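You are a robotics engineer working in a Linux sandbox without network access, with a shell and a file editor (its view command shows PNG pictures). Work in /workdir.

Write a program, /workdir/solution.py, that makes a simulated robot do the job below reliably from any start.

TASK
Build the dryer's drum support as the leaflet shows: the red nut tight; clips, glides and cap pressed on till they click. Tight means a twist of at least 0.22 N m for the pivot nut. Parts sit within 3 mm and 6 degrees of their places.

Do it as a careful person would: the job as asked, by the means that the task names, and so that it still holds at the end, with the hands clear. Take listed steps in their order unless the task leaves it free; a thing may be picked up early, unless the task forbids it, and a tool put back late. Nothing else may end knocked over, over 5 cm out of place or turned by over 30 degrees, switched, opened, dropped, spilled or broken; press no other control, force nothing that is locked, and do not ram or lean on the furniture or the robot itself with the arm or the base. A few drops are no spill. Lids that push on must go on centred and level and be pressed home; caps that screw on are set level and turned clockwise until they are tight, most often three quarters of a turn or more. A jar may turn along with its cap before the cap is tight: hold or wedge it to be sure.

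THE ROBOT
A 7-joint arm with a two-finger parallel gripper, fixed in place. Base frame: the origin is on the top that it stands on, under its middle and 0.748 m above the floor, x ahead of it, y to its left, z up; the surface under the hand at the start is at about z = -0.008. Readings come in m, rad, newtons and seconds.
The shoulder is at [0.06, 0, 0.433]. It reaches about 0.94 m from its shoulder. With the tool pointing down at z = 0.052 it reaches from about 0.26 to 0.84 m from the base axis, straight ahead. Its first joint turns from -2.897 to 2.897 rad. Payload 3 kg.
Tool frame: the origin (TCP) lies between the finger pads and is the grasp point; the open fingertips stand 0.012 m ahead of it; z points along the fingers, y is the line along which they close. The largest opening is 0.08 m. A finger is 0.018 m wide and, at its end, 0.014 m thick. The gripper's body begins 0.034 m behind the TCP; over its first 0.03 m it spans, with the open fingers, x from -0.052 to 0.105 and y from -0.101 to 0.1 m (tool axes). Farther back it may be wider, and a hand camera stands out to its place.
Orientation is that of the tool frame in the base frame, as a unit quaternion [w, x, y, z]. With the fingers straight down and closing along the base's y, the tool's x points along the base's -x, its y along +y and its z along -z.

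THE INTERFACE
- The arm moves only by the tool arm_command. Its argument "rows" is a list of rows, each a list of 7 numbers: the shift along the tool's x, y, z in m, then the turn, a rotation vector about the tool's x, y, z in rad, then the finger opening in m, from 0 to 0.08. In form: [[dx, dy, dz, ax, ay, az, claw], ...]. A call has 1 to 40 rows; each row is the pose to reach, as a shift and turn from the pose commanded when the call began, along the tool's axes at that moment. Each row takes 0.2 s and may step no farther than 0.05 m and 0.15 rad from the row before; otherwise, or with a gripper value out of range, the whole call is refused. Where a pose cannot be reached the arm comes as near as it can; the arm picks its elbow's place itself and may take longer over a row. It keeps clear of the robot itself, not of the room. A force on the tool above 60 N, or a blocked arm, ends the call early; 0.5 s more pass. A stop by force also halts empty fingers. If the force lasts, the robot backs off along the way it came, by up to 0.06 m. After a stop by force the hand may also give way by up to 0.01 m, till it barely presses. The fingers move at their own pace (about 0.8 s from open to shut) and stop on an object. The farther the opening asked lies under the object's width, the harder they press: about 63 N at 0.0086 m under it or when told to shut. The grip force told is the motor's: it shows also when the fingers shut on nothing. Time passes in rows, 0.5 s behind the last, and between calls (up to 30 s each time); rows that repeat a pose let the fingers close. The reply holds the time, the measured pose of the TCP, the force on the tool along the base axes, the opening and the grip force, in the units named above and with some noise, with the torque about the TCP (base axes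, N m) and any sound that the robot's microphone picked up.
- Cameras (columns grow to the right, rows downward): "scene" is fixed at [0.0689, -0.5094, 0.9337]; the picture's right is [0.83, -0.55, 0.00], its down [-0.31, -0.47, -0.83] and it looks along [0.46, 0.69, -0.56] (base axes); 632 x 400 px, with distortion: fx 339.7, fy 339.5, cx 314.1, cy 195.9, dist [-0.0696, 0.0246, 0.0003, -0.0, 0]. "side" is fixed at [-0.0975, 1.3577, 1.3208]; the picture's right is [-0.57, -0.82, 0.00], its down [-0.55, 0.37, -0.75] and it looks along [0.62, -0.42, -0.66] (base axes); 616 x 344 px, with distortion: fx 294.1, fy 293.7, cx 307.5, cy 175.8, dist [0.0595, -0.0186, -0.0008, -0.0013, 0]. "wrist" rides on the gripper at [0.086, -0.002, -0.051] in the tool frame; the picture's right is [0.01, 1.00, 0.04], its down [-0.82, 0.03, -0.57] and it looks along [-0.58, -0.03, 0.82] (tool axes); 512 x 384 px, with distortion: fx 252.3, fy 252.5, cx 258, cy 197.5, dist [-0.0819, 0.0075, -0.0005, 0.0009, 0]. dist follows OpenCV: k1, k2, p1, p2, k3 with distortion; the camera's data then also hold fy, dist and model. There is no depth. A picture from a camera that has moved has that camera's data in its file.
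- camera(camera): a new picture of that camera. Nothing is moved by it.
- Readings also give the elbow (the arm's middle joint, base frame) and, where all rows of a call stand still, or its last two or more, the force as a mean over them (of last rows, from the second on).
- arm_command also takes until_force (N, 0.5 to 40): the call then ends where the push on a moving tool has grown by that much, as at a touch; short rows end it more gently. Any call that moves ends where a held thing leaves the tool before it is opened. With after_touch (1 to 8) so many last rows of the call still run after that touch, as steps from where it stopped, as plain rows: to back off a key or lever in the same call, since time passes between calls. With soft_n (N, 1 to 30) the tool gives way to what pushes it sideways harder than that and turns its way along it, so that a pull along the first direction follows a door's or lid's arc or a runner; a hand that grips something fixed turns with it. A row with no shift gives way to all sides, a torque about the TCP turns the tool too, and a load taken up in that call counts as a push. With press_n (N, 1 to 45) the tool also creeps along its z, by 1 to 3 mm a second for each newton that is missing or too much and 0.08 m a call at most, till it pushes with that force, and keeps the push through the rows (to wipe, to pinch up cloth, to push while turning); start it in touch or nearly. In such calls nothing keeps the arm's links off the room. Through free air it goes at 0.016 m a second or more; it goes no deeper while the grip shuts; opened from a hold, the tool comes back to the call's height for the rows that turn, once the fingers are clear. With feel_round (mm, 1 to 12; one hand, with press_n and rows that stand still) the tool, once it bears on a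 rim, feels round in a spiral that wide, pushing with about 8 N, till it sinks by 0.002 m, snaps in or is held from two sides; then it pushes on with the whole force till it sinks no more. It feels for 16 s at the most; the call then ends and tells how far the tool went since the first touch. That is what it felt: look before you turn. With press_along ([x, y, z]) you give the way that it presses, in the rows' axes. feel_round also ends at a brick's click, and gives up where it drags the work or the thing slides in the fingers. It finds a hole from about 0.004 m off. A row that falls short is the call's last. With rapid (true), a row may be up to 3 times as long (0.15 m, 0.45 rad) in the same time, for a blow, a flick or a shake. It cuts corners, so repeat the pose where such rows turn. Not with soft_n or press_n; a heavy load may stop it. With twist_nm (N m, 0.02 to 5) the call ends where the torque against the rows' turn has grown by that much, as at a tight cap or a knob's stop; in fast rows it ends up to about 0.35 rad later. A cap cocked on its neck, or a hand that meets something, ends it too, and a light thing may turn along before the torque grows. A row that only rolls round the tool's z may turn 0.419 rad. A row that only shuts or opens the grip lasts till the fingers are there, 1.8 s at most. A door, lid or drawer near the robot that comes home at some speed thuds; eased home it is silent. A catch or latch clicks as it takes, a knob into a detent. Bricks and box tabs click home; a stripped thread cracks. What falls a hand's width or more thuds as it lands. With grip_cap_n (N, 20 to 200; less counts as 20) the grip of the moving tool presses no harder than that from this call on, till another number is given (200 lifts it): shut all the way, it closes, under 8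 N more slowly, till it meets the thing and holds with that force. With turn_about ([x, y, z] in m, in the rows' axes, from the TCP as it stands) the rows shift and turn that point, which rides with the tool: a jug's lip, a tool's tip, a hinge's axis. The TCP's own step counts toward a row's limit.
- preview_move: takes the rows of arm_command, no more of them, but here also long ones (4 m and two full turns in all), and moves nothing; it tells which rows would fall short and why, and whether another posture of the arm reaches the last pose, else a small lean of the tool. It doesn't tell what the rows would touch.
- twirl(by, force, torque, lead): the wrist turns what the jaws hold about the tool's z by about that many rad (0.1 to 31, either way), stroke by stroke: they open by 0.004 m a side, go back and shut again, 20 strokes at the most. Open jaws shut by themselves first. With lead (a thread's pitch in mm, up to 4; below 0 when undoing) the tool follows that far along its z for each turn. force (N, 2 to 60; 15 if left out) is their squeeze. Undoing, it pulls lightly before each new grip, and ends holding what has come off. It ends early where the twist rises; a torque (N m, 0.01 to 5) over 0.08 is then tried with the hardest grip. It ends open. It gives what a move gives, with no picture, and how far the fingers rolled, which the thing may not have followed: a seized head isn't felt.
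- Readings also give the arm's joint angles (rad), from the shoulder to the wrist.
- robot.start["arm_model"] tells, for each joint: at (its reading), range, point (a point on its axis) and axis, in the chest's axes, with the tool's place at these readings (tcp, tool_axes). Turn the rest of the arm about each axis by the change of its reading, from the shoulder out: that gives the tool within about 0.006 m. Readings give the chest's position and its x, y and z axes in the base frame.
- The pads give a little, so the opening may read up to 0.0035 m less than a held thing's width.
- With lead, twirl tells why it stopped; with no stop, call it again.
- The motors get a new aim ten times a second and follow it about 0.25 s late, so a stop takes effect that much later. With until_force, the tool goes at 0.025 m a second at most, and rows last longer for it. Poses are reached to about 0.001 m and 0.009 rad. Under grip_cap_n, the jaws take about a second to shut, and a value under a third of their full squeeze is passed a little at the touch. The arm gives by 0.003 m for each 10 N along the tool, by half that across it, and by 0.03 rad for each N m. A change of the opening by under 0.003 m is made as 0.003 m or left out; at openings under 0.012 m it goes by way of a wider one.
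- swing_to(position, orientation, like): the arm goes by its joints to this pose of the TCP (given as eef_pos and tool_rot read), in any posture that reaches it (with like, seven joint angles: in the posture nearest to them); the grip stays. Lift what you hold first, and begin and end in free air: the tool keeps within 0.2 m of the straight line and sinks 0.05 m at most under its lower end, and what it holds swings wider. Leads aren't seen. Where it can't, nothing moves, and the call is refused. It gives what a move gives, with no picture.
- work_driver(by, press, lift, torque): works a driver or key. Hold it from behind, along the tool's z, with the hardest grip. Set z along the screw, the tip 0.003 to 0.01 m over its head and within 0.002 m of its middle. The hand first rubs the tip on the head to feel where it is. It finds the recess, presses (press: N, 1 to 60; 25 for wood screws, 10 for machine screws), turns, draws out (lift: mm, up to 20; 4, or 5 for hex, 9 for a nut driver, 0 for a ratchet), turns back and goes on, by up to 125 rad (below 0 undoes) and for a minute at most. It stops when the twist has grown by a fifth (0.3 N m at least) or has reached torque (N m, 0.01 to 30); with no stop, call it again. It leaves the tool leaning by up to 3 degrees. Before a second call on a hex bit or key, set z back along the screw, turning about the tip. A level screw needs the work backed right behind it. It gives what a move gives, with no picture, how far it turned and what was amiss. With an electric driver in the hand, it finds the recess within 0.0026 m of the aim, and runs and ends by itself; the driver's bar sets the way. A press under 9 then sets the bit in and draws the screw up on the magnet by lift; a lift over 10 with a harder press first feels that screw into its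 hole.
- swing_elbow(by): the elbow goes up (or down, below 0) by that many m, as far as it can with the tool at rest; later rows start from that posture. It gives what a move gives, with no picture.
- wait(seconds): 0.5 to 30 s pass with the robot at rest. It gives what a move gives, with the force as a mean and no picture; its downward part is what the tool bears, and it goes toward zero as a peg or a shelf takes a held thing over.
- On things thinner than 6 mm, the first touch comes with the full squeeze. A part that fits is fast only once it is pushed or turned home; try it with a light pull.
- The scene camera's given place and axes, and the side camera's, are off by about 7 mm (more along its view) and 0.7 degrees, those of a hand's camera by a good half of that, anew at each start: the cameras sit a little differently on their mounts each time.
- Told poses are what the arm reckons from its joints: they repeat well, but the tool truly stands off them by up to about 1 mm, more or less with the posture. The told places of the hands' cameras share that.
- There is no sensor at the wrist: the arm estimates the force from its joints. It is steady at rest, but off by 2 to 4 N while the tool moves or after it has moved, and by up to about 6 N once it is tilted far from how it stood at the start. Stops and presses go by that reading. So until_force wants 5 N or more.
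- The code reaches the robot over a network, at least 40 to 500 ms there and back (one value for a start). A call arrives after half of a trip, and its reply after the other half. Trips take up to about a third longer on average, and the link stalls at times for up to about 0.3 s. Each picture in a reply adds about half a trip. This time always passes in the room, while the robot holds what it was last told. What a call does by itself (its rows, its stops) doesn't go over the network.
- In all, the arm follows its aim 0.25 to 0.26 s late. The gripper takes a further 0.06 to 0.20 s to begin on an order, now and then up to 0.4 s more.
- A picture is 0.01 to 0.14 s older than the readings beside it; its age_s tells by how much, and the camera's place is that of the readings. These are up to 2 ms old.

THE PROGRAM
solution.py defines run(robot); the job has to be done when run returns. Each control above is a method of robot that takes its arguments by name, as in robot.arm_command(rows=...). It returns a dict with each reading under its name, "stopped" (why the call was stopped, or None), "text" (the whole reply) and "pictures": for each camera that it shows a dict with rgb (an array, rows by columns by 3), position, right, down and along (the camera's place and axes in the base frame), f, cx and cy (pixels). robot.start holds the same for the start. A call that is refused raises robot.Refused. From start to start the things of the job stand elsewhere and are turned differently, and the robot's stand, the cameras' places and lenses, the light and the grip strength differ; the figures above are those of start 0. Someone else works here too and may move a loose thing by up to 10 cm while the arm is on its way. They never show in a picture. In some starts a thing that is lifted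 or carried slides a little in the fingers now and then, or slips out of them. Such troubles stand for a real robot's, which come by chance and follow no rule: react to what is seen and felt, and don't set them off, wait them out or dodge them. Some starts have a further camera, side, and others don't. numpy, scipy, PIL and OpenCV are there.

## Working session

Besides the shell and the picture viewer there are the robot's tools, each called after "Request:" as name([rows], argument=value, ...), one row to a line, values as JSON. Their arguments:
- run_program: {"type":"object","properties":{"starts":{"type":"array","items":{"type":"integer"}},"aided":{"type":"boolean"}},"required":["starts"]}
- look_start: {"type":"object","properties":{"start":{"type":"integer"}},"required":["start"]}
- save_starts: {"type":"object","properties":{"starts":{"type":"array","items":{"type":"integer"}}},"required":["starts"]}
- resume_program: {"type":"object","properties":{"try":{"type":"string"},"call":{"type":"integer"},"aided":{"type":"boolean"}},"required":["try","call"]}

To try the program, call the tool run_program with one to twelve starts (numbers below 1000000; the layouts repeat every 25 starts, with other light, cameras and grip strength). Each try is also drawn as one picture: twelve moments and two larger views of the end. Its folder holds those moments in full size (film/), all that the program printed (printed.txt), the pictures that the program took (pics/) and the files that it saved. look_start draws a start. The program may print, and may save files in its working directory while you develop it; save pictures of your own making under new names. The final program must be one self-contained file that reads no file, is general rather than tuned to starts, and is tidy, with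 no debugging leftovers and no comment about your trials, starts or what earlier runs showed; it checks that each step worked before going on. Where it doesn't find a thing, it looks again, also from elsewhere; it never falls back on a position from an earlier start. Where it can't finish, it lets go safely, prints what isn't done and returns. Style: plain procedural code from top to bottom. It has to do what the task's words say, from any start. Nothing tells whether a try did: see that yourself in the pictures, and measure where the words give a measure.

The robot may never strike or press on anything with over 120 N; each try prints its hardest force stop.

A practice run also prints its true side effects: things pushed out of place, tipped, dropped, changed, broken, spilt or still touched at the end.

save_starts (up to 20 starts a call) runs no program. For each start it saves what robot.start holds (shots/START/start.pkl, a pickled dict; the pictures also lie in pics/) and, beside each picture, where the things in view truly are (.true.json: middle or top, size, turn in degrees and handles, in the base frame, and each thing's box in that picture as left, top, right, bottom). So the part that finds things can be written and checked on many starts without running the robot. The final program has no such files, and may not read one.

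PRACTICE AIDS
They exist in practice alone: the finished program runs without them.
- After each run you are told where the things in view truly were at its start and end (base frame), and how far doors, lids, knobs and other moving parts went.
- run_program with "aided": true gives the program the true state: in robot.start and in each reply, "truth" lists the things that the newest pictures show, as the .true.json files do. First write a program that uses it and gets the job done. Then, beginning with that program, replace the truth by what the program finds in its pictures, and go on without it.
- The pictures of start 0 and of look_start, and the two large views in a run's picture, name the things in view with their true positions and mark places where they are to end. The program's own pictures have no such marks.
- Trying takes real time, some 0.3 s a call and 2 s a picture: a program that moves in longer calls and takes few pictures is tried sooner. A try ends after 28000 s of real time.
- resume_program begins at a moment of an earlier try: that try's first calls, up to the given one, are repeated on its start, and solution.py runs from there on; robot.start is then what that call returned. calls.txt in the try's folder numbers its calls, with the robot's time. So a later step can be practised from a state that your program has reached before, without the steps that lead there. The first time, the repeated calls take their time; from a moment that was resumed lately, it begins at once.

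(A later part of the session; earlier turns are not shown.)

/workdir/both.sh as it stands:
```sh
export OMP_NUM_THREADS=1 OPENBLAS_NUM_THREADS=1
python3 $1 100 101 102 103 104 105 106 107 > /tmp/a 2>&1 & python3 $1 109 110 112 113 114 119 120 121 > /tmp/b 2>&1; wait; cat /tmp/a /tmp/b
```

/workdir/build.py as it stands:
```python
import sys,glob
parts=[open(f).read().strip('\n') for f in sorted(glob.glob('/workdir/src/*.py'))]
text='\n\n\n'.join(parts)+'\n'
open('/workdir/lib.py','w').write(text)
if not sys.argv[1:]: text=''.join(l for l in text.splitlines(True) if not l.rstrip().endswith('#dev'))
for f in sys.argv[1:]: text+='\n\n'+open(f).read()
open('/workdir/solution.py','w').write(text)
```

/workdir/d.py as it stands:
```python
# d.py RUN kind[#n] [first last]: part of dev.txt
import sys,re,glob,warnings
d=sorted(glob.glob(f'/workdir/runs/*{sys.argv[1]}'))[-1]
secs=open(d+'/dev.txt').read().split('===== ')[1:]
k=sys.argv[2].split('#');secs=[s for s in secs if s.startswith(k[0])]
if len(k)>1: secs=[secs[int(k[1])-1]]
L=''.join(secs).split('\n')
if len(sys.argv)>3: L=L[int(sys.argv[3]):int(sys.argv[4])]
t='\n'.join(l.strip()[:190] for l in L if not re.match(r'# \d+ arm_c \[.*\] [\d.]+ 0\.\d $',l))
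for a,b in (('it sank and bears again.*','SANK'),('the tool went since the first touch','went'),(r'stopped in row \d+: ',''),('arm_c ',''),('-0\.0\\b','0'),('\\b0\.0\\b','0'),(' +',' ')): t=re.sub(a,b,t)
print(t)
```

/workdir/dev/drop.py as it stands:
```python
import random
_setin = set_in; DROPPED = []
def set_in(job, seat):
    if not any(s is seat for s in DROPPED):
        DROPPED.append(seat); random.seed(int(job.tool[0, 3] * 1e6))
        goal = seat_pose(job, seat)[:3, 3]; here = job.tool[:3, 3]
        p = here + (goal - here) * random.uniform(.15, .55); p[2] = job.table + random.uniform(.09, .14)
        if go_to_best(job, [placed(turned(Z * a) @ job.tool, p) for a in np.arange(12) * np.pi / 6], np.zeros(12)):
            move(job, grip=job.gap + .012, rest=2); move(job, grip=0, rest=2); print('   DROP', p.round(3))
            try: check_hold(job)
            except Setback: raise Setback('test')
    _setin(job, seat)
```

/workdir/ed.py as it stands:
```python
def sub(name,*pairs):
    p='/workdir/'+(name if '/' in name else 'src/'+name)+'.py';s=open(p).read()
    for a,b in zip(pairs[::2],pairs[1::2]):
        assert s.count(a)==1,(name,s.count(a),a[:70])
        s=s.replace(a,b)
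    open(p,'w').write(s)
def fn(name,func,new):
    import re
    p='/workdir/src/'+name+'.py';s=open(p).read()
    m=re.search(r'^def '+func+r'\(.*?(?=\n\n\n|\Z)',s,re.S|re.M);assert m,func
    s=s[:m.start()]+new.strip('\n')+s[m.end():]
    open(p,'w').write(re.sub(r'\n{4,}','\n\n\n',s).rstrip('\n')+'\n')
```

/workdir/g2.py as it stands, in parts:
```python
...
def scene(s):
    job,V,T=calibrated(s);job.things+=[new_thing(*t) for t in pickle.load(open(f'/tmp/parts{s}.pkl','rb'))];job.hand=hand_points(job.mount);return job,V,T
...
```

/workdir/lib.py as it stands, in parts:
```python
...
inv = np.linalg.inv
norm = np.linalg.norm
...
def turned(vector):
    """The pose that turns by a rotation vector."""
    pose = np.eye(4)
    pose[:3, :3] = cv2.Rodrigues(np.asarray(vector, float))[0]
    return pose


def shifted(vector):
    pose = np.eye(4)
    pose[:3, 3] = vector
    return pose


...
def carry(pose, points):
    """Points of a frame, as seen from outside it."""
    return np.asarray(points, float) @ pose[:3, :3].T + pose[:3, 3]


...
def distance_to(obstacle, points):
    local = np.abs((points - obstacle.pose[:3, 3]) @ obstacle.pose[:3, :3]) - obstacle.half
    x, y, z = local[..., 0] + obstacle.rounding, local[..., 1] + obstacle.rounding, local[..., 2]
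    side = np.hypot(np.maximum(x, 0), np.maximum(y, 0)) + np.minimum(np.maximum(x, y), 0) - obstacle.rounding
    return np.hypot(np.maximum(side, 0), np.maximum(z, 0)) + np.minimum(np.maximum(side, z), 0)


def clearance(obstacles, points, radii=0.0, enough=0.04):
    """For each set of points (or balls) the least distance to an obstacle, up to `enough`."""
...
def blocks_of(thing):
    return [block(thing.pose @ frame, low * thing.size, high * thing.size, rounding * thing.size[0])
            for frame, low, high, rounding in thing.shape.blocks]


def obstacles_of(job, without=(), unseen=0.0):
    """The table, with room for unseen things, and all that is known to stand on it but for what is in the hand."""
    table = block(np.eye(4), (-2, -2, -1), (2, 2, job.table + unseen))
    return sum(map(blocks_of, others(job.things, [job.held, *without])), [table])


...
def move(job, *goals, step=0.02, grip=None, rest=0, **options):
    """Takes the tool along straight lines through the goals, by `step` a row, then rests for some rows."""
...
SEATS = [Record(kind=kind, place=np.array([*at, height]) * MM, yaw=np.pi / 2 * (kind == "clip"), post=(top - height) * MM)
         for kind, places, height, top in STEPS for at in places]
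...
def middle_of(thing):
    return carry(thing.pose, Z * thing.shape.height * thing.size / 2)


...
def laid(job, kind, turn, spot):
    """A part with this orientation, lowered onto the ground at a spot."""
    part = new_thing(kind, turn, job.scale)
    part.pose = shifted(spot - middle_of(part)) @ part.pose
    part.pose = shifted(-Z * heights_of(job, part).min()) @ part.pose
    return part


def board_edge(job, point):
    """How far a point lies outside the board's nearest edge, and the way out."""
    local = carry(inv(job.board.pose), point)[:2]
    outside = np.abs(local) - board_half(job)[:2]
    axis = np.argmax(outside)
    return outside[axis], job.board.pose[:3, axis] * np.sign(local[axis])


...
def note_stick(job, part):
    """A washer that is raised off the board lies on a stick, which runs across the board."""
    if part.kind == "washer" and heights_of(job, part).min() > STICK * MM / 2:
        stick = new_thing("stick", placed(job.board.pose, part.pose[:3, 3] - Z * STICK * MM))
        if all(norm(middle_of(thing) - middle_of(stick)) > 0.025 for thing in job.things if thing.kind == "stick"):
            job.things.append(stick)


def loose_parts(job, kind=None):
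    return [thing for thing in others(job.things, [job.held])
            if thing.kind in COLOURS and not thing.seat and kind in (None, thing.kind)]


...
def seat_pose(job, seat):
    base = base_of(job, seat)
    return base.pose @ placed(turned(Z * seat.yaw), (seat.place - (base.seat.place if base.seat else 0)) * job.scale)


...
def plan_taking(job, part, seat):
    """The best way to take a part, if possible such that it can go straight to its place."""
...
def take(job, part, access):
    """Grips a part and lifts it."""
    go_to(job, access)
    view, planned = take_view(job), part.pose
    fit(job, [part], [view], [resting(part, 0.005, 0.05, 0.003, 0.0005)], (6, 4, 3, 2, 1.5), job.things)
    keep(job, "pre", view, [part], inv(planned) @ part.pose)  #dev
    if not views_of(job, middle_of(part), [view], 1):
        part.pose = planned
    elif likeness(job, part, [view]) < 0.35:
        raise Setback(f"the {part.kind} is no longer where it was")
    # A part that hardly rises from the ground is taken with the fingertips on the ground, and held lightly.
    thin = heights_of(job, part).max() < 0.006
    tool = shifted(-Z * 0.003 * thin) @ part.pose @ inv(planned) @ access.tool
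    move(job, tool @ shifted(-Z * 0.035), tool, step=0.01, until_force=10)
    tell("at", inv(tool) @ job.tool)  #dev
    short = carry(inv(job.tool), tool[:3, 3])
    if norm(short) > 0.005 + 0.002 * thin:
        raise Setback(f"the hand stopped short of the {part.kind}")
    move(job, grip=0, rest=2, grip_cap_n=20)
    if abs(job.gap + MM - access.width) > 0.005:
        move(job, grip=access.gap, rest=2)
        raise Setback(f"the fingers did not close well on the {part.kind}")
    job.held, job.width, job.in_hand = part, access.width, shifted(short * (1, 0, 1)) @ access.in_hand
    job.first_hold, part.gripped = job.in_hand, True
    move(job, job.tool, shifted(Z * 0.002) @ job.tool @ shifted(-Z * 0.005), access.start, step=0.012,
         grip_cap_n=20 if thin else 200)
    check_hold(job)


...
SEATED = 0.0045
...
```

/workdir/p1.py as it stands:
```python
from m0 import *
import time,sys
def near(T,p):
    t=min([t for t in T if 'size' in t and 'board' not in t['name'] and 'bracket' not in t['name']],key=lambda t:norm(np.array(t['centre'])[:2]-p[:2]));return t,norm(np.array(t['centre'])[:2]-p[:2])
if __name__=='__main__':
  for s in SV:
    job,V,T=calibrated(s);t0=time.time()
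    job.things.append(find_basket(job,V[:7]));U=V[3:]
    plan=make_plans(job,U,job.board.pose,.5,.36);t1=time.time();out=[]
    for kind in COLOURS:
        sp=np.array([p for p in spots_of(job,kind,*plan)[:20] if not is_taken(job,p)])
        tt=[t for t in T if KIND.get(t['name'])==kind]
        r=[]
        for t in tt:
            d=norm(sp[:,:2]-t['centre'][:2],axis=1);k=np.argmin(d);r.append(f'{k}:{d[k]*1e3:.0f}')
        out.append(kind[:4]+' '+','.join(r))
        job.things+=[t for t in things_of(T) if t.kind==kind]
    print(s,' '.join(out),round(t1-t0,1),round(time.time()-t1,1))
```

```bash
cd /workdir && cat > g3.py <<'E'
from g2 import *
rng=np.random.default_rng(1);N=0;bad=[]
for s in [int(a) for a in sys.argv[1:]]:
    job,V,T=scene(s)
    for p in loose_parts(job): note_stick(job,p)
    for seat in SEATS:
        if not loose_parts(job,seat.kind): continue
        p=loose_parts(job,seat.kind)[0];m=middle_of(p);ob=obstacles_of(job,[p,job.board])[1:]
        for k in range(2):
            for _ in range(50):
                a=rng.uniform(0,6.283);q=m+rng.uniform(.04,.1)*np.array([np.cos(a),np.sin(a),0]);q[2]=job.table+.018
                p.pose=laid(job,p.kind,turned(Z*rng.uniform(0,6.28)),q).pose
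                if clearance(ob,carry(p.pose,p.shape.points*p.size)[None])[0]>.003 and abs(board_edge(job,q)[0])>p.shape.radius: break
            else: continue
            N+=1
            try: plan_taking(job,p,seat)
            except Setback:
                print(s,p.kind,q[:2].round(3),'r %.3f'%norm(q[:2]-(.06,0)),[(t.kind,d) for t in job.things if t is not p and t is not job.board for d in [round(1e3*min(distance_to(o,q+Z*h) for o in blocks_of(t) for h in (0,.07)))] if d<50],flush=True)
                bad.append((s,[(t.kind,t.pose,t.size,[k for k,x in enumerate(SEATS) if x is t.seat]) for t in job.things],[t is p for t in job.things].index(True)))
        p.pose=seat_pose(job,seat);p.seat=seat
print(N,len(bad));pickle.dump(bad,open(f'/tmp/bad{sys.argv[1]}.pkl','wb'))
E
sh both.sh "-W ignore g3.py"
```

```text
100 washer [0.166 0.039] r 0.113 [('stand', 19)]
100 clip [0.902 0.117] r 0.850 []
100 clip [0.929 0.169] r 0.886 []
101 washer [0.897 0.322] r 0.896 []
101 washer [0.835 0.417] r 0.880 [('stick', 47)]
101 clip [0.083 0.201] r 0.202 [('stand', -12)]
102 clip [ 0.145 -0.091] r 0.125 [('stand', -2)]
103 washer [0.09 0.19] r 0.192 [('stand', -15)]
104 washer [0.089 0.16 ] r 0.163 [('stand', -10)]
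104 washer [0.135 0.102] r 0.126 [('stand', -10), ('stick', 48)]
224 10
109 washer [0.083 0.142] r 0.144 [('stand', -15)]
109 clip [0.628 0.647] r 0.861 [('leaflet', 48)]
110 washer [0.156 0.092] r 0.133 [('stand', 9), ('stick', 36)]
110 clip [0.899 0.144] r 0.852 []
110 clip [0.929 0.157] r 0.883 []
112 washer [0.678 0.641] r 0.890 [('stick', 41)]
113 washer [0.88  0.217] r 0.848 []
113 washer [0.873 0.21 ] r 0.840 []
120 clip [0.936 0.124] r 0.885 []
121 glide [0.944 0.1  ] r 0.890 []
121 washer [0.117 0.161] r 0.171 [('stand', -12)]
121 clip [0.906 0.241] r 0.880 []
223 12
```

Request:
run_program(starts=[140,141])

```text
start 140: the program ran to its end; ended at 1197 s after 624 calls; force stops 0; side effects: none; picture: runs/013_start140/film.png
truly, at the start (base frame, m): drum support bracket middle [0.517, 0.316, 0.044], turned -95.0 degrees; idler arm middle [0.432, 0.047, 0.024], turned -13.0 degrees; idler pulley middle [0.328, 0.122, 0.021], turned 86.0 degrees; brass spacer middle [0.713, 0.049, 0.015], turned 42.0 degrees; drum roller middle [0.564, 0.069, 0.025], turned 157.0 degrees; fiber washer middle [0.804, 0.158, 0.018], turned 167.0 degrees; brass spacer middle [0.73, 0.09, 0.015], turned -172.0 degrees; drum roller middle [0.777, 0.325, 0.015], turned 37.0 degrees; fiber washer middle [0.823, 0.224, 0.018], turned 162.0 degrees; pivot nut middle [0.376, 0.419, 0.009], turned 46.0 degrees; axle cap middle [0.231, 0.416, 0.008], turned -151.0 degrees; triangle clip middle [0.171, 0.236, 0.014], turned 92.0 degrees; drum glide middle [0.31, 0.307, 0.019], turned -135.0 degrees; triangle clip middle [0.245, 0.145, 0.014], turned 3.0 degrees; drum glide middle [0.225, 0.275, 0.019], turned 1.0 degrees
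truly, at the end (base frame, m): drum support bracket middle [0.517, 0.316, 0.044], turned -95.0 degrees; idler arm middle [0.432, 0.047, 0.024], turned -13.0 degrees; idler pulley middle [0.328, 0.122, 0.021], turned 86.0 degrees; brass spacer middle [0.539, 0.206, 0.03], turned 52.0 degrees; drum roller middle [0.568, 0.184, 0.063], turned 167.0 degrees; fiber washer middle [0.805, 0.158, 0.018], turned 167.0 degrees; brass spacer middle [0.556, 0.422, 0.026], turned -155.0 degrees; drum roller middle [0.557, 0.422, 0.048], turned 45.0 degrees; fiber washer middle [0.823, 0.224, 0.018], turned 162.0 degrees; pivot nut middle [0.376, 0.419, 0.009], turned 46.0 degrees; axle cap middle [0.231, 0.416, 0.008], turned -151.0 degrees; drum glide middle [0.571, 0.341, 0.031], turned 85.0 degrees; triangle clip middle [0.245, 0.145, 0.014], turned 3.0 degrees; drum glide middle [0.566, 0.283, 0.032], turned 85.0 degrees; green work board middle [0.505, 0.192, 0.008], turned 167.0 degrees; orange t-shirt middle [0.957, -0.037, 0.036], its own corners (two of the hem, then the upper outer ends) [[0.879, -0.023, 0.005], [0.952, -0.032, 0.005], [0.983, -0.144, 0.005], [0.922, 0.051, 0.005]], the middle of its top edge [1.034, -0.078, 0.009], 20% lying open
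truly, parts that move: brown carton front bottom flap turns from 90 (shut) to 0 (open) degrees: 0 at the start, 0 to 0 on the way, 0 at the end
Setback: there is no room to take the roller.
Setback: there is no room to take the roller.
Setback: there is no room to take the roller.
Setback: there is no room to take the roller.
Setback: there is no room to take the roller.
Setback: there is no room to take the roller.
Setback: the roller was not found.
Setback: there is no room to take the roller.
Setback: there is no room to take the roller.
Setback: there is no room to take the roller.
Not done: roller, washer, washer, clip, clip, idler arm, nut, pulley, cap

start 141: the program ran to its end; ended at 1269 s after 592 calls; force stops 0; side effects: none; picture: runs/013_start141/film.png
truly, at the start (base frame, m): drum support bracket middle [0.473, -0.152, 0.04], turned -41.0 degrees; idler arm middle [0.592, -0.114, 0.025], turned -42.0 degrees; idler pulley middle [0.767, -0.129, 0.006], turned 133.0 degrees; brass spacer middle [0.633, -0.264, 0.011], turned 160.0 degrees; drum roller middle [0.485, 0.022, 0.02], turned -71.0 degrees; fiber washer middle [0.245, 0.061, 0.015], turned -41.0 degrees; brass spacer middle [0.333, 0.079, 0.011], turned -42.0 degrees; drum roller middle [0.316, 0.008, 0.02], turned 117.0 degrees; fiber washer middle [0.203, 0.016, 0.015], turned -60.0 degrees; pivot nut middle [0.529, -0.379, 0.004], turned 80.0 degrees; axle cap middle [0.361, 0.111, 0.013], turned -151.0 degrees; triangle clip middle [0.826, -0.319, 0.0], turned 75.0 degrees; drum glide middle [0.582, -0.393, 0.004], turned -67.0 degrees; triangle clip middle [0.791, -0.255, 0.01], turned 174.0 degrees; drum glide middle [0.682, -0.406, 0.014], turned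 -108.0 degrees; green work board middle [0.504, -0.116, 0.004], turned -41.0 degrees
truly, at the end (base frame, m): drum support bracket middle [0.473, -0.152, 0.04], turned -41.0 degrees; idler arm middle [0.449, -0.186, 0.039], turned -40.0 degrees; idler pulley middle [0.485, -0.217, 0.038], turned -40.0 degrees; drum roller middle [0.413, -0.06, 0.046], turned -81.0 degrees; fiber washer middle [0.413, -0.061, 0.063], turned 85.0 degrees; brass spacer middle [0.572, -0.198, 0.025], turned -82.0 degrees; drum roller middle [0.572, -0.198, 0.046], turned 1.0 degrees; fiber washer middle [0.573, -0.198, 0.063], turned -31.0 degrees; pivot nut middle [0.412, -0.155, 0.036], turned -79.0 degrees; axle cap middle [0.485, -0.216, 0.058], turned 137.0 degrees; triangle clip middle [0.57, -0.198, 0.069], turned 79.0 degrees; drum glide middle [0.485, -0.096, 0.028], turned 140.0 degrees; triangle clip middle [0.414, -0.064, 0.069], turned -161.0 degrees; drum glide middle [0.527, -0.133, 0.028], turned -41.0 degrees; green work board middle [0.505, -0.116, 0.004], turned -41.0 degrees; drum support leaflet middle [0.635, 0.155, 0.128], turned -49.0 degrees
The drum support is built.
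```

```bash
cd /workdir && python3 -W ignore d.py 013_start141 'washer' | grep -v "^bracket\|^gone" | cut -c1-120; grep -A12 DROP runs/013_start141/dev.txt | grep "DROP\|close\|plan\|down\|gone" | cut -c1-90 | tr '\n' ' ' | sed 's/DROP/\nDROP/g; s/  */ /g'
```

```text
washer call 264 cpu 64
close@268 2 [245. 61. 15.] [-0. -0. 1.] 0.91 1.0
plan -30 0 0 [ 6. -0. 7.] room 9 0.4 0.1
pre@271 0.2 -0.3 0 | 0 0 0 m0.93
at -0.6 -0.3 -0.1 | 0.1 -0.5 0
# 273 20 [0.1, 2.5, 0.6] 0.027 20.8
# 274 200 [-1.0, 2.4, 1.0] 0.0266 40.5
# 276 [-0.3, 2.7, 2.3] 0.0386 0 heard: thud
# 277 [-0.3, 2.7, 2.3] 0 32.3
DROP [0.309 0.03 0.127]
Setback: test.
close@282 2 [311. 29. 7.] [-0. 0. 1.] 0.95 1.0
plan 0 0 0 [-0. -0. 10.] room 15 1.9 0.1
pre@285 0.2 -0.1 0.1 | 0 0 0 m0.93
# 286 10 [-0.6, 0.5, 0.3] 0.0436 0 TOUCH
at 0.1 -0.8 -1.2 | -0.3 0.1 0.4
# 287 20 [-0.7, 0.5, -0.2] 0.0268 19.8
slid? 5.29
hand@290 -1.5 -0.3 -2.2 | 0.1 -1.0 0 m0.86
# 292 7 [-0.5, 0.1, 1.6] 0.0269 20.3
off -0.7 0.3 -0.3 | 0.3 0.1 0
after@295 0.3 0.1 0.1 | -0.1 0 0 m0.80
washer call 295 cpu 70
close@299 2 [204. 17. 15.] [-0. 0. 1.] 0.86 1.0
plan -15 0 0 [ 3. -0. 6.] room 13 0.7 0.1
pre@302 0.4 -0.2 0.1 | 0 0 0 m0.87
at -0.2 -0.1 -0.9 | 0.4 -0.3 0
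# 304 20 [-0.4, 1.2, 0.9] 0.026 20.3
# 305 200 [0.7, 0.5, 1.1] 0.0256 40.2
# 306 swing_to REFUSED it found no way there; nothing moved
# 310 [0.2, -0.7, 0.1] 0 32.1
DROP [ 0.403 -0.096 0.099]
Setback: test.
close@315 2 [ 431. -109. 21.] [ 0. -0. 1.] 0.95 1.0
plan 0 0 0 [ 0. -0. 10.] room 15 1.3 0
pre@318 -0.1 -0.6 0 | 0 0 0 m0.99
# 319 10 [0, 1.5, 9.2] 0.044 0.4
at 0.7 -0.4 -1.2 | -0.1 -0.3 -0.2
# 320 20 [0.6, 0.8, 5.2] 0.0265 20.2
slid? 4.66
hand@323 -0.2 -0.1 -3.4 | 0.1 -0.2 0 m0.80
# 325 7 [-0.5, -0.4, 0.2] 0.0266 20.5 TOUCH
off -0.6 0.1 1.0 | -0.1 -0.1 0
after@328 -0.2 -0.3 1.2 | 0 0.4 0 m0.76

 
DROP [ 0.527 -0.229 0.089] gone [] missing ['glide'] @ 42 close@44 2 [ 526. -228. 28.] [ 0. -0. 1.] 0.75 0.54 plan 25 0 0 [-5. -0. 6.] room 6 1.1 0.1 
DROP [ 0.631 -0.253 0.117] gone [] missing ['glide'] @ 88 close@90 2 [ 634. -244. 14.] [ 0. -0. 1.] 0.38 0.19 close@92 3 [ 634. -247. 23.] [-0.56 -0.16 0.82] 0.78 0.47 plan 45 0 0 [-2. 0. 6.] room 10 0.3 None down [45. 45.] [ 0.673 -0.38 0.021] 0.0127 
DROP [ 0.585 -0.22 0.128] gone [] missing ['spacer'] @ 149 close@151 2 [ 585. -220. 25.] [-0. 0. 1.] 0.96 0.91 plan 20 0 0 [-4. -0. 6.] room 9 0.4 0.3 
DROP [0.387 0.016 0.116] gone [] missing ['spacer'] @ 182 close@184 2 [387. 16. 12.] [0. 0. 1.] 0.95 0.85 plan 0 0 0 [-0. -0. 6.] room 15 0.1 0.2 
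DROP [0.468 0.001 0.108] gone [] missing ['roller'] @ 213 close@215 2 [469. 0. 21.] [-0. -0. -1.] 0.31 0.31 close@217 3 [468. 0. 20.] [0. 0. 1.] 0.73 0.88 plan 0 0 0 [ 0. -0. 6.] room 15 0.0 0.1 
DROP [ 0.45 -0.1 0.131] gone [] missing ['roller'] @ 248 close@250 2 [ 449. -126. 35.] [ 0. -0. 1.] 0.85 0.91 plan 0 0 0 [ 0. -0. 6.] room 15 0.0 0.0 
DROP [0.309 0.03 0.127] gone [] missing ['washer'] @ 280 close@282 2 [311. 29. 7.] [-0. 0. 1.] 0.95 1.0 plan 0 0 0 [-0. -0. 10.] room 15 1.9 0.1 
DROP [ 0.403 -0.096 0.099] gone [] missing ['washer'] @ 313 close@315 2 [ 431. -109. 21.] [ 0. -0. 1.] 0.95 1.0 plan 0 0 0 [ 0. -0. 10.] room 15 1.3 0.0 
DROP [ 0.726 -0.222 0.11 ] gone [] missing ['clip'] @ 344 close@346 2 [ 726. -219. 10.] [0. 0. 1.] 0.91 0.91 plan 0 0 0 [ 0. -0. 6.] room 15 0.0 0.1 
DROP [ 0.761 -0.276 0.133] gone [] missing ['clip'] @ 376 close@378 2 [ 760. -279. 10.] [ 0. -0. 1.] 0.93 0.89 plan 0 0 0 [ 0. -0. 6.] room 15 0.0 0.1 
DROP [ 0.565 -0.12 0.098] gone [] missing ['idler arm'] @ 409 close@411 2 [602. -82. 19.] [ 0. -1. -0.] 0.48 0.32 close@413 3 [599. -85. 16.] [ 0. -0.96 -0.28] 0.88 0.84 plan -75 0 0 [-5. 0. 7.] room 13 0.2 None down [75. 37.] [ 0.393 -0.337 0.026] 0.0073 
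DROP [ 0.474 -0.274 0.123] gone [] missing ['nut'] @ 459 close@461 2 [ 415. -342. 4.] [-0. -0. -1.] 0.81 0.7 plan -135 0 0 [-6. -0. 9.] room 5 1.4 None down [135. 37.] [ 0.65 -0.361 0.025] 0.0055 
DROP [ 0.613 -0.176 0.112] gone [] missing ['pulley'] @ 539 close@541 2 [682. -77. 14.] [-0.18 -0.22 0.96] 0.77 0.92 plan -30 0 0 [ 6. -0. 7.] room 8 0.4 0.3 
DROP [0.392 0.029 0.133] gone [] missing ['cap'] @ 572 close@574 2 [392. 29. 13.] [-0. -0. 1.] 0.8 0.55 plan 0 0 0 [-0. 0. 6.] room 13 0.1 0.0 
```

```bash
cd /workdir && python3 - <<'E'
from ed import *
sub('70_handle','''    tool = shifted(-Z * 0.003 * thin) @ part.pose @ inv(planned) @ access.tool
    move(job, tool @ shifted(-Z * 0.035), tool, step=0.01, until_force=10)''','''    tool = part.pose @ inv(planned) @ access.tool
    move(job, tool @ shifted(-Z * 0.035), shifted(-Z * 0.0025 * thin) @ tool, step=0.01, until_force=10)''','0.005 + 0.002 * thin','0.005')
E
python3 build.py dev/log.py
```

```text
(no output)
```

Request:
run_program(starts=[142,143,144,145,146,147,149,165])

```text
start 142: the program ran to its end; ended at 725 s after 325 calls; force stops 0; side effects: none; picture: runs/014_start142/film.png
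truly, at the start (base frame, m): drum support bracket middle [0.472, 0.196, 0.04], turned -2.0 degrees; idler arm middle [0.554, 0.357, 0.025], turned -95.0 degrees; idler pulley middle [0.654, 0.324, 0.017], turned -85.0 degrees; brass spacer middle [0.174, 0.427, 0.002], turned -88.0 degrees; drum roller middle [0.393, 0.373, 0.02], turned 1.0 degrees; fiber washer middle [0.173, 0.233, 0.015], turned -7.0 degrees; drum roller middle [0.243, 0.257, 0.02], turned 85.0 degrees; pivot nut middle [0.572, 0.035, 0.005], turned -2.0 degrees; axle cap middle [0.781, 0.115, 0.014], turned -52.0 degrees; triangle clip middle [0.851, 0.245, 0.001], turned 19.0 degrees; drum glide middle [0.704, 0.049, 0.005], turned 178.0 degrees; triangle clip middle [0.728, 0.319, 0.011], turned 28.0 degrees; drum glide middle [0.772, 0.019, 0.005], turned 162.0 degrees; drum support leaflet middle [0.442, 0.576, 0.129], turned -9.0 degrees; green work board middle [0.473, 0.23, 0.005], turned -7.0 degrees
truly, at the end (base frame, m): drum support bracket middle [0.471, 0.193, 0.04], turned -3.0 degrees; idler arm middle [0.471, 0.153, 0.038], turned -3.0 degrees; idler pulley middle [0.517, 0.151, 0.037], turned -104.0 degrees; drum roller middle [0.373, 0.226, 0.045], turned -33.0 degrees; fiber washer middle [0.374, 0.226, 0.061], turned 10.0 degrees; drum roller middle [0.57, 0.215, 0.045], turned 5.0 degrees; fiber washer middle [0.571, 0.216, 0.061], turned 5.0 degrees; pivot nut middle [0.426, 0.155, 0.035], turned -81.0 degrees; axle cap middle [0.516, 0.151, 0.056], turned -99.0 degrees; triangle clip middle [0.571, 0.218, 0.067], turned -3.0 degrees; drum glide middle [0.447, 0.241, 0.028], turned 177.0 degrees; triangle clip middle [0.374, 0.229, 0.067], turned -3.0 degrees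; drum glide middle [0.499, 0.238, 0.028], turned 177.0 degrees; green work board middle [0.473, 0.23, 0.005], turned -7.0 degrees; drum support leaflet middle [0.442, 0.576, 0.129], turned -9.0 degrees
The drum support is built.

start 143: the program ran to its end; ended at 713 s after 313 calls; force stops 0; side effects: none; picture: runs/014_start143/film.png
truly, at the start (base frame, m): drum support bracket middle [0.563, 0.287, 0.042], turned 170.0 degrees; idler arm middle [0.602, 0.065, 0.018], turned 169.0 degrees; idler pulley middle [0.554, 0.141, 0.019], turned -93.0 degrees; brass spacer middle [0.826, 0.067, 0.015], turned 141.0 degrees; drum roller middle [0.759, 0.181, 0.023], turned 46.0 degrees; fiber washer middle [0.829, 0.227, 0.018], turned 170.0 degrees; brass spacer middle [0.828, 0.156, 0.015], turned -144.0 degrees; drum roller middle [0.76, 0.308, 0.023], turned 3.0 degrees; fiber washer middle [0.837, 0.285, 0.018], turned 173.0 degrees; pivot nut middle [0.354, 0.296, 0.017], turned -35.0 degrees; axle cap middle [0.275, 0.375, 0.017], turned -122.0 degrees; triangle clip middle [0.159, 0.298, 0.003], turned -139.0 degrees; drum glide middle [0.29, 0.433, 0.014], turned -147.0 degrees; triangle clip middle [0.245, 0.289, 0.013], turned -105.0 degrees; drum glide middle [0.247, 0.454, 0.008], turned 29.0 degrees
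truly, at the end (base frame, m): drum support bracket middle [0.563, 0.287, 0.042], turned 170.0 degrees; idler arm middle [0.568, 0.326, 0.041], turned 170.0 degrees; idler pulley middle [0.524, 0.334, 0.04], turned -89.0 degrees; drum roller middle [0.46, 0.276, 0.048], turned 112.0 degrees; fiber washer middle [0.656, 0.241, 0.063], turned 160.0 degrees; brass spacer middle [0.656, 0.241, 0.028], turned -138.0 degrees; drum roller middle [0.656, 0.242, 0.048], turned 7.0 degrees; fiber washer middle [0.46, 0.276, 0.063], turned -1.0 degrees; pivot nut middle [0.612, 0.318, 0.038], turned -144.0 degrees; axle cap middle [0.523, 0.333, 0.059], turned -161.0 degrees; triangle clip middle [0.46, 0.273, 0.07], turned 170.0 degrees; drum glide middle [0.581, 0.235, 0.031], turned 170.0 degrees; triangle clip middle [0.656, 0.239, 0.07], turned 171.0 degrees; drum glide middle [0.529, 0.245, 0.031], turned -9.0 degrees; green work board middle [0.533, 0.247, 0.008], turned 170.0 degrees
truly, parts that move: brown carton left wall turns from 90 (shut) to 0 (open) degrees: 2 at the start, 2 to 2 on the way, 2 at the end
The drum support is built.

start 144: the program ran to its end; ended at 956 s after 330 calls; force stops 0; side effects: none; picture: runs/014_start144/film.png
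truly, at the start (base frame, m): drum support bracket middle [0.432, -0.027, 0.043], turned -145.0 degrees; idler arm middle [0.538, -0.135, 0.028], turned 81.0 degrees; idler pulley middle [0.369, -0.266, 0.02], turned 161.0 degrees; brass spacer middle [0.836, -0.009, 0.005], turned -31.0 degrees; drum roller middle [0.646, -0.069, 0.024], turned 145.0 degrees; fiber washer middle [0.706, 0.132, 0.018], turned 7.0 degrees; brass spacer middle [0.742, 0.06, 0.015], turned -167.0 degrees; drum roller middle [0.564, 0.164, 0.024], turned -15.0 degrees; fiber washer middle [0.667, 0.184, 0.018], turned 47.0 degrees; pivot nut middle [0.292, -0.184, 0.017], turned 64.0 degrees; triangle clip middle [0.262, -0.318, 0.014], turned -89.0 degrees; drum glide middle [0.229, -0.115, 0.018], turned -50.0 degrees; triangle clip middle [0.231, -0.226, 0.014], turned 14.0 degrees; drum glide middle [0.197, -0.032, 0.008], turned -128.0 degrees; drum support leaflet middle [0.59, -0.359, 0.132], turned -146.0 degrees; green work board middle [0.46, -0.055, 0.008], turned -149.0 degrees
truly, at the end (base frame, m): drum support bracket middle [0.432, -0.027, 0.043], turned -145.0 degrees; idler arm middle [0.407, 0.004, 0.042], turned -145.0 degrees; idler pulley middle [0.37, -0.022, 0.041], turned -179.0 degrees; drum roller middle [0.531, 0.007, 0.048], turned 132.0 degrees; fiber washer middle [0.531, 0.006, 0.064], turned 26.0 degrees; brass spacer middle [0.531, 0.007, 0.028], turned 164.0 degrees; drum roller middle [0.366, -0.108, 0.048], turned -34.0 degrees; fiber washer middle [0.366, -0.109, 0.064], turned -39.0 degrees; pivot nut middle [0.445, 0.031, 0.038], turned 136.0 degrees; axle cap middle [0.37, -0.022, 0.059], turned -151.0 degrees; triangle clip middle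 [0.367, -0.105, 0.071], turned -26.0 degrees; drum glide middle [0.481, -0.051, 0.031], turned -146.0 degrees; triangle clip middle [0.528, 0.007, 0.071], turned 95.0 degrees; drum glide middle [0.437, -0.082, 0.031], turned -146.0 degrees; green work board middle [0.46, -0.055, 0.008], turned -149.0 degrees; drum support leaflet middle [0.59, -0.359, 0.132], turned -146.0 degrees
truly, parts that move: brown carton front bottom flap turns from 90 (shut) to 0 (open) degrees: 0 at the start, 0 to 0 on the way, 0 at the end; brown carton left bottom flap turns from 90 (shut) to 0 (open) degrees: 0 at the start, 0 to 0 on the way, 0 at the end
The drum support is built.

start 145: the program ran to its end; ended at 1095 s after 327 calls; force stops 0; side effects: none; picture: runs/014_start145/film.png
truly, at the start (base frame, m): drum support bracket middle [0.466, 0.039, 0.036], turned -101.0 degrees; idler arm middle [0.588, 0.334, 0.013], turned -32.0 degrees; idler pulley middle [0.663, 0.185, 0.014], turned -6.0 degrees; brass spacer middle [0.322, 0.369, 0.0], turned 173.0 degrees; drum roller middle [0.313, 0.28, 0.018], turned -85.0 degrees; drum roller middle [0.29, 0.158, 0.018], turned 11.0 degrees; pivot nut middle [0.592, 0.13, 0.011], turned -132.0 degrees; axle cap middle [0.73, 0.042, 0.011], turned 110.0 degrees; triangle clip middle [0.891, 0.053, -0.002], turned -135.0 degrees; drum glide middle [0.764, 0.097, 0.012], turned 16.0 degrees; triangle clip middle [0.771, 0.163, 0.008], turned -2.0 degrees; drum glide middle [0.697, -0.043, 0.003], turned 148.0 degrees; green work board middle [0.528, 0.165, 0.002], turned -12.0 degrees; drum support leaflet middle [0.468, 0.506, 0.126], turned -19.0 degrees
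truly, at the end (base frame, m): drum support bracket middle [0.466, 0.037, 0.036], turned -103.0 degrees; idler arm middle [0.424, 0.043, 0.034], turned -103.0 degrees; idler pulley middle [0.414, -0.002, 0.031], turned -81.0 degrees; drum roller middle [0.472, -0.07, 0.036], turned -99.0 degrees; fiber washer middle [0.471, -0.07, 0.052], turned 156.0 degrees; drum roller middle [0.517, 0.13, 0.047], turned 10.0 degrees; fiber washer middle [0.517, 0.129, 0.063], turned 9.0 degrees; pivot nut middle [0.435, 0.089, 0.033], turned -110.0 degrees; axle cap middle [0.414, -0.003, 0.05], turned 38.0 degrees; triangle clip middle [0.47, -0.068, 0.058], turned 18.0 degrees; drum glide middle [0.508, 0.0, 0.022], turned 77.0 degrees; triangle clip middle [0.516, 0.132, 0.069], turned 18.0 degrees; drum glide middle [0.52, 0.054, 0.025], turned 77.0 degrees; green work board middle [0.528, 0.165, 0.002], turned -12.0 degrees
The drum support is built.

start 146: the program ran to its end; ended at 831 s after 394 calls; force stops 0; side effects: none; picture: runs/014_start146/film.png
truly, at the start (base frame, m): drum support bracket middle [0.507, 0.131, 0.036], turned -6.0 degrees; idler arm middle [0.347, 0.36, 0.017], turned -174.0 degrees; idler pulley middle [0.711, 0.245, 0.012], turned 96.0 degrees; brass spacer middle [0.771, 0.076, 0.007], turned -110.0 degrees; drum roller middle [0.499, 0.307, 0.016], turned -125.0 degrees; fiber washer middle [0.209, 0.189, 0.011], turned -8.0 degrees; brass spacer middle [0.228, 0.275, 0.007], turned 91.0 degrees; drum roller middle [0.29, 0.069, 0.016], turned -40.0 degrees; fiber washer middle [0.196, 0.125, 0.011], turned -34.0 degrees; pivot nut middle [0.532, -0.009, 0.0], turned -175.0 degrees; axle cap middle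 [0.275, 0.269, 0.009], turned 155.0 degrees; triangle clip middle [0.789, 0.135, 0.006], turned -117.0 degrees; drum glide middle [0.866, 0.062, 0.0], turned 157.0 degrees; triangle clip middle [0.856, 0.186, 0.006], turned 168.0 degrees; drum glide middle [0.83, -0.043, -0.001], turned 56.0 degrees; orange t-shirt middle [0.054, 0.376, 0.027], its own corners (two of the hem, then the upper outer ends) [[0.132, 0.366, -0.003], [0.06, 0.372, -0.003], [0.024, 0.482, -0.003], [0.093, 0.291, -0.003]], the middle of its top edge [-0.024, 0.415, 0.001], 20% lying open
truly, at the end (base frame, m): drum support bracket middle [0.507, 0.133, 0.036], turned -6.0 degrees; idler arm middle [0.506, 0.093, 0.035], turned -6.0 degrees; idler pulley middle [0.552, 0.089, 0.034], turned 74.0 degrees; brass spacer middle [0.409, 0.172, 0.021], turned -59.0 degrees; drum roller middle [0.409, 0.172, 0.041], turned -148.0 degrees; fiber washer middle [0.409, 0.172, 0.057], turned 1.0 degrees; brass spacer middle [0.611, 0.151, 0.021], turned 28.0 degrees; drum roller middle [0.611, 0.152, 0.041], turned 88.0 degrees; pivot nut middle [0.46, 0.097, 0.031], turned 82.0 degrees; axle cap middle [0.551, 0.088, 0.052], turned 89.0 degrees; triangle clip middle [0.411, 0.17, 0.064], turned -126.0 degrees; drum glide middle [0.539, 0.178, 0.024], turned -6.0 degrees; triangle clip middle [0.611, 0.154, 0.064], turned -6.0 degrees; drum glide middle [0.485, 0.184, 0.024], turned 174.0 degrees; green work board middle [0.515, 0.167, 0.001], turned -11.0 degrees; drum support leaflet middle [0.607, 0.475, 0.124], turned -15.0 degrees
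Setback: the glide is no longer where it was.
Setback: a swing was stopped: the held thing left the tool; the commanded pose is now the measured one.
Setback: the clip has slipped out of the fingers.
The drum support is built.

start 147: the program ran to its end; ended at 699 s after 321 calls; force stops 0; side effects: none; picture: runs/014_start147/film.png
truly, at the start (base frame, m): drum support bracket middle [0.509, 0.407, 0.04], turned 80.0 degrees; idler arm middle [0.485, 0.172, 0.026], turned 26.0 degrees; idler pulley middle [0.324, 0.201, 0.016], turned 157.0 degrees; brass spacer middle [0.746, 0.096, 0.005], turned -178.0 degrees; drum roller middle [0.615, 0.179, 0.02], turned -105.0 degrees; fiber washer middle [0.773, 0.281, 0.014], turned 161.0 degrees; drum roller middle [0.701, 0.369, 0.02], turned -12.0 degrees; fiber washer middle [0.783, 0.339, 0.014], turned 6.0 degrees; pivot nut middle [0.253, 0.303, 0.013], turned 95.0 degrees; axle cap middle [0.281, 0.36, 0.013], turned -5.0 degrees; triangle clip middle [0.154, 0.234, 0.009], turned 67.0 degrees; drum glide middle [0.17, 0.436, 0.014], turned 34.0 degrees; triangle clip middle [0.14, 0.331, 0.009], turned 2.0 degrees; drum glide middle [0.24, 0.477, 0.004], turned -10.0 degrees; green work board middle [0.465, 0.285, 0.003], turned 172.0 degrees
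truly, at the end (base frame, m): drum support bracket middle [0.51, 0.408, 0.04], turned 80.0 degrees; idler arm middle [0.555, 0.403, 0.039], turned 80.0 degrees; idler pulley middle [0.564, 0.453, 0.037], turned -139.0 degrees; drum roller middle [0.497, 0.524, 0.044], turned -100.0 degrees; fiber washer middle [0.497, 0.524, 0.062], turned -151.0 degrees; drum roller middle [0.459, 0.303, 0.048], turned -53.0 degrees; fiber washer middle [0.459, 0.302, 0.066], turned -3.0 degrees; pivot nut middle [0.546, 0.352, 0.036], turned -11.0 degrees; axle cap middle [0.564, 0.453, 0.057], turned -29.0 degrees; triangle clip middle [0.5, 0.528, 0.069], turned -40.0 degrees; drum glide middle [0.462, 0.447, 0.026], turned 80.0 degrees; triangle clip middle [0.461, 0.305, 0.073], turned -40.0 degrees; drum glide middle [0.452, 0.387, 0.027], turned -101.0 degrees; green work board middle [0.465, 0.285, 0.003], turned 172.0 degrees
truly, parts that move: brown carton front bottom flap turns from 90 (shut) to 0 (open) degrees: 0 at the start, 0 to 0 on the way, 0 at the end; brown carton left bottom flap turns from 90 (shut) to 0 (open) degrees: 0 at the start, 0 to 0 on the way, 0 at the end
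The drum support is built.

start 149: the program ran to its end; ended at 715 s after 300 calls; force stops 0; side effects: none; picture: runs/014_start149/film.png
truly, at the start (base frame, m): drum support bracket middle [0.458, 0.244, 0.037], turned 7.0 degrees; idler arm middle [0.342, 0.401, 0.021], turned 92.0 degrees; idler pulley middle [0.601, 0.414, 0.012], turned -130.0 degrees; brass spacer middle [0.123, 0.369, 0.007], turned -150.0 degrees; drum roller middle [0.435, 0.37, 0.016], turned 22.0 degrees; fiber washer middle [0.154, 0.237, 0.01], turned 175.0 degrees; brass spacer middle [0.179, 0.356, 0.007], turned -76.0 degrees; drum roller middle [0.255, 0.176, 0.016], turned -116.0 degrees; fiber washer middle [0.157, 0.183, 0.01], turned 16.0 degrees; pivot nut middle [0.645, 0.325, 0.009], turned 74.0 degrees; axle cap middle [0.714, 0.147, -0.001], turned -98.0 degrees; triangle clip middle [0.811, 0.342, 0.005], turned 119.0 degrees; drum glide middle [0.758, 0.237, 0.01], turned 134.0 degrees; triangle clip middle [0.689, 0.377, 0.005], turned 99.0 degrees; drum glide middle [0.691, 0.227, 0.01], turned 177.0 degrees; green work board middle [0.467, 0.289, 0.0], turned 3.0 degrees
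truly, at the end (base frame, m): drum support bracket middle [0.457, 0.244, 0.037], turned 7.0 degrees; idler arm middle [0.466, 0.203, 0.035], turned 7.0 degrees; idler pulley middle [0.514, 0.209, 0.034], turned -154.0 degrees; drum roller middle [0.347, 0.261, 0.042], turned -1.0 degrees; fiber washer middle [0.347, 0.261, 0.059], turned -164.0 degrees; brass spacer middle [0.347, 0.261, 0.021], turned -100.0 degrees; drum roller middle [0.56, 0.287, 0.042], turned 71.0 degrees; fiber washer middle [0.56, 0.288, 0.059], turned 22.0 degrees; pivot nut middle [0.417, 0.196, 0.032], turned -117.0 degrees; axle cap middle [0.514, 0.209, 0.054], turned -47.0 degrees; triangle clip middle [0.557, 0.286, 0.066], turned 127.0 degrees; drum glide middle [0.479, 0.298, 0.024], turned 7.0 degrees; triangle clip middle [0.345, 0.26, 0.066], turned 127.0 degrees; drum glide middle [0.423, 0.291, 0.024], turned -174.0 degrees; green work board middle [0.467, 0.289, 0.0], turned 3.0 degrees
The drum support is built.

start 165: the program ran to its end; ended at 728 s after 316 calls; force stops 0; side effects: none; picture: runs/014_start165/film.png
truly, at the start (base frame, m): drum support bracket middle [0.517, 0.316, 0.044], turned -95.0 degrees; idler arm middle [0.432, 0.047, 0.024], turned -13.0 degrees; idler pulley middle [0.328, 0.122, 0.021], turned 86.0 degrees; brass spacer middle [0.713, 0.049, 0.015], turned 42.0 degrees; drum roller middle [0.564, 0.069, 0.025], turned 157.0 degrees; fiber washer middle [0.804, 0.158, 0.018], turned 167.0 degrees; brass spacer middle [0.73, 0.09, 0.015], turned -172.0 degrees; drum roller middle [0.777, 0.325, 0.015], turned 37.0 degrees; fiber washer middle [0.823, 0.224, 0.018], turned 162.0 degrees; pivot nut middle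 [0.376, 0.419, 0.009], turned 46.0 degrees; axle cap middle [0.231, 0.416, 0.008], turned -151.0 degrees; triangle clip middle [0.171, 0.236, 0.014], turned 92.0 degrees; drum glide middle [0.31, 0.307, 0.019], turned -135.0 degrees; triangle clip middle [0.245, 0.145, 0.014], turned 3.0 degrees; drum glide middle [0.225, 0.275, 0.019], turned 1.0 degrees; drum support leaflet middle [0.494, -0.128, 0.132], turned 159.0 degrees
truly, at the end (base frame, m): drum support bracket middle [0.519, 0.317, 0.044], turned -94.0 degrees; idler arm middle [0.476, 0.317, 0.043], turned -94.0 degrees; idler pulley middle [0.472, 0.269, 0.042], turned 68.0 degrees; brass spacer middle [0.542, 0.206, 0.03], turned 81.0 degrees; drum roller middle [0.558, 0.422, 0.048], turned -148.0 degrees; fiber washer middle [0.558, 0.423, 0.065], turned -180.0 degrees; brass spacer middle [0.558, 0.422, 0.026], turned -162.0 degrees; drum roller middle [0.542, 0.207, 0.051], turned 33.0 degrees; fiber washer middle [0.542, 0.207, 0.068], turned 157.0 degrees; pivot nut middle [0.479, 0.366, 0.038], turned 80.0 degrees; axle cap middle [0.473, 0.269, 0.062], turned 144.0 degrees; triangle clip middle [0.54, 0.21, 0.075], turned 26.0 degrees; drum glide middle [0.572, 0.341, 0.031], turned -94.0 degrees; triangle clip middle [0.557, 0.425, 0.072], turned 26.0 degrees; drum glide middle [0.568, 0.284, 0.032], turned -94.0 degrees; green work board middle [0.505, 0.193, 0.008], turned 167.0 degrees
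The drum support is built.
```

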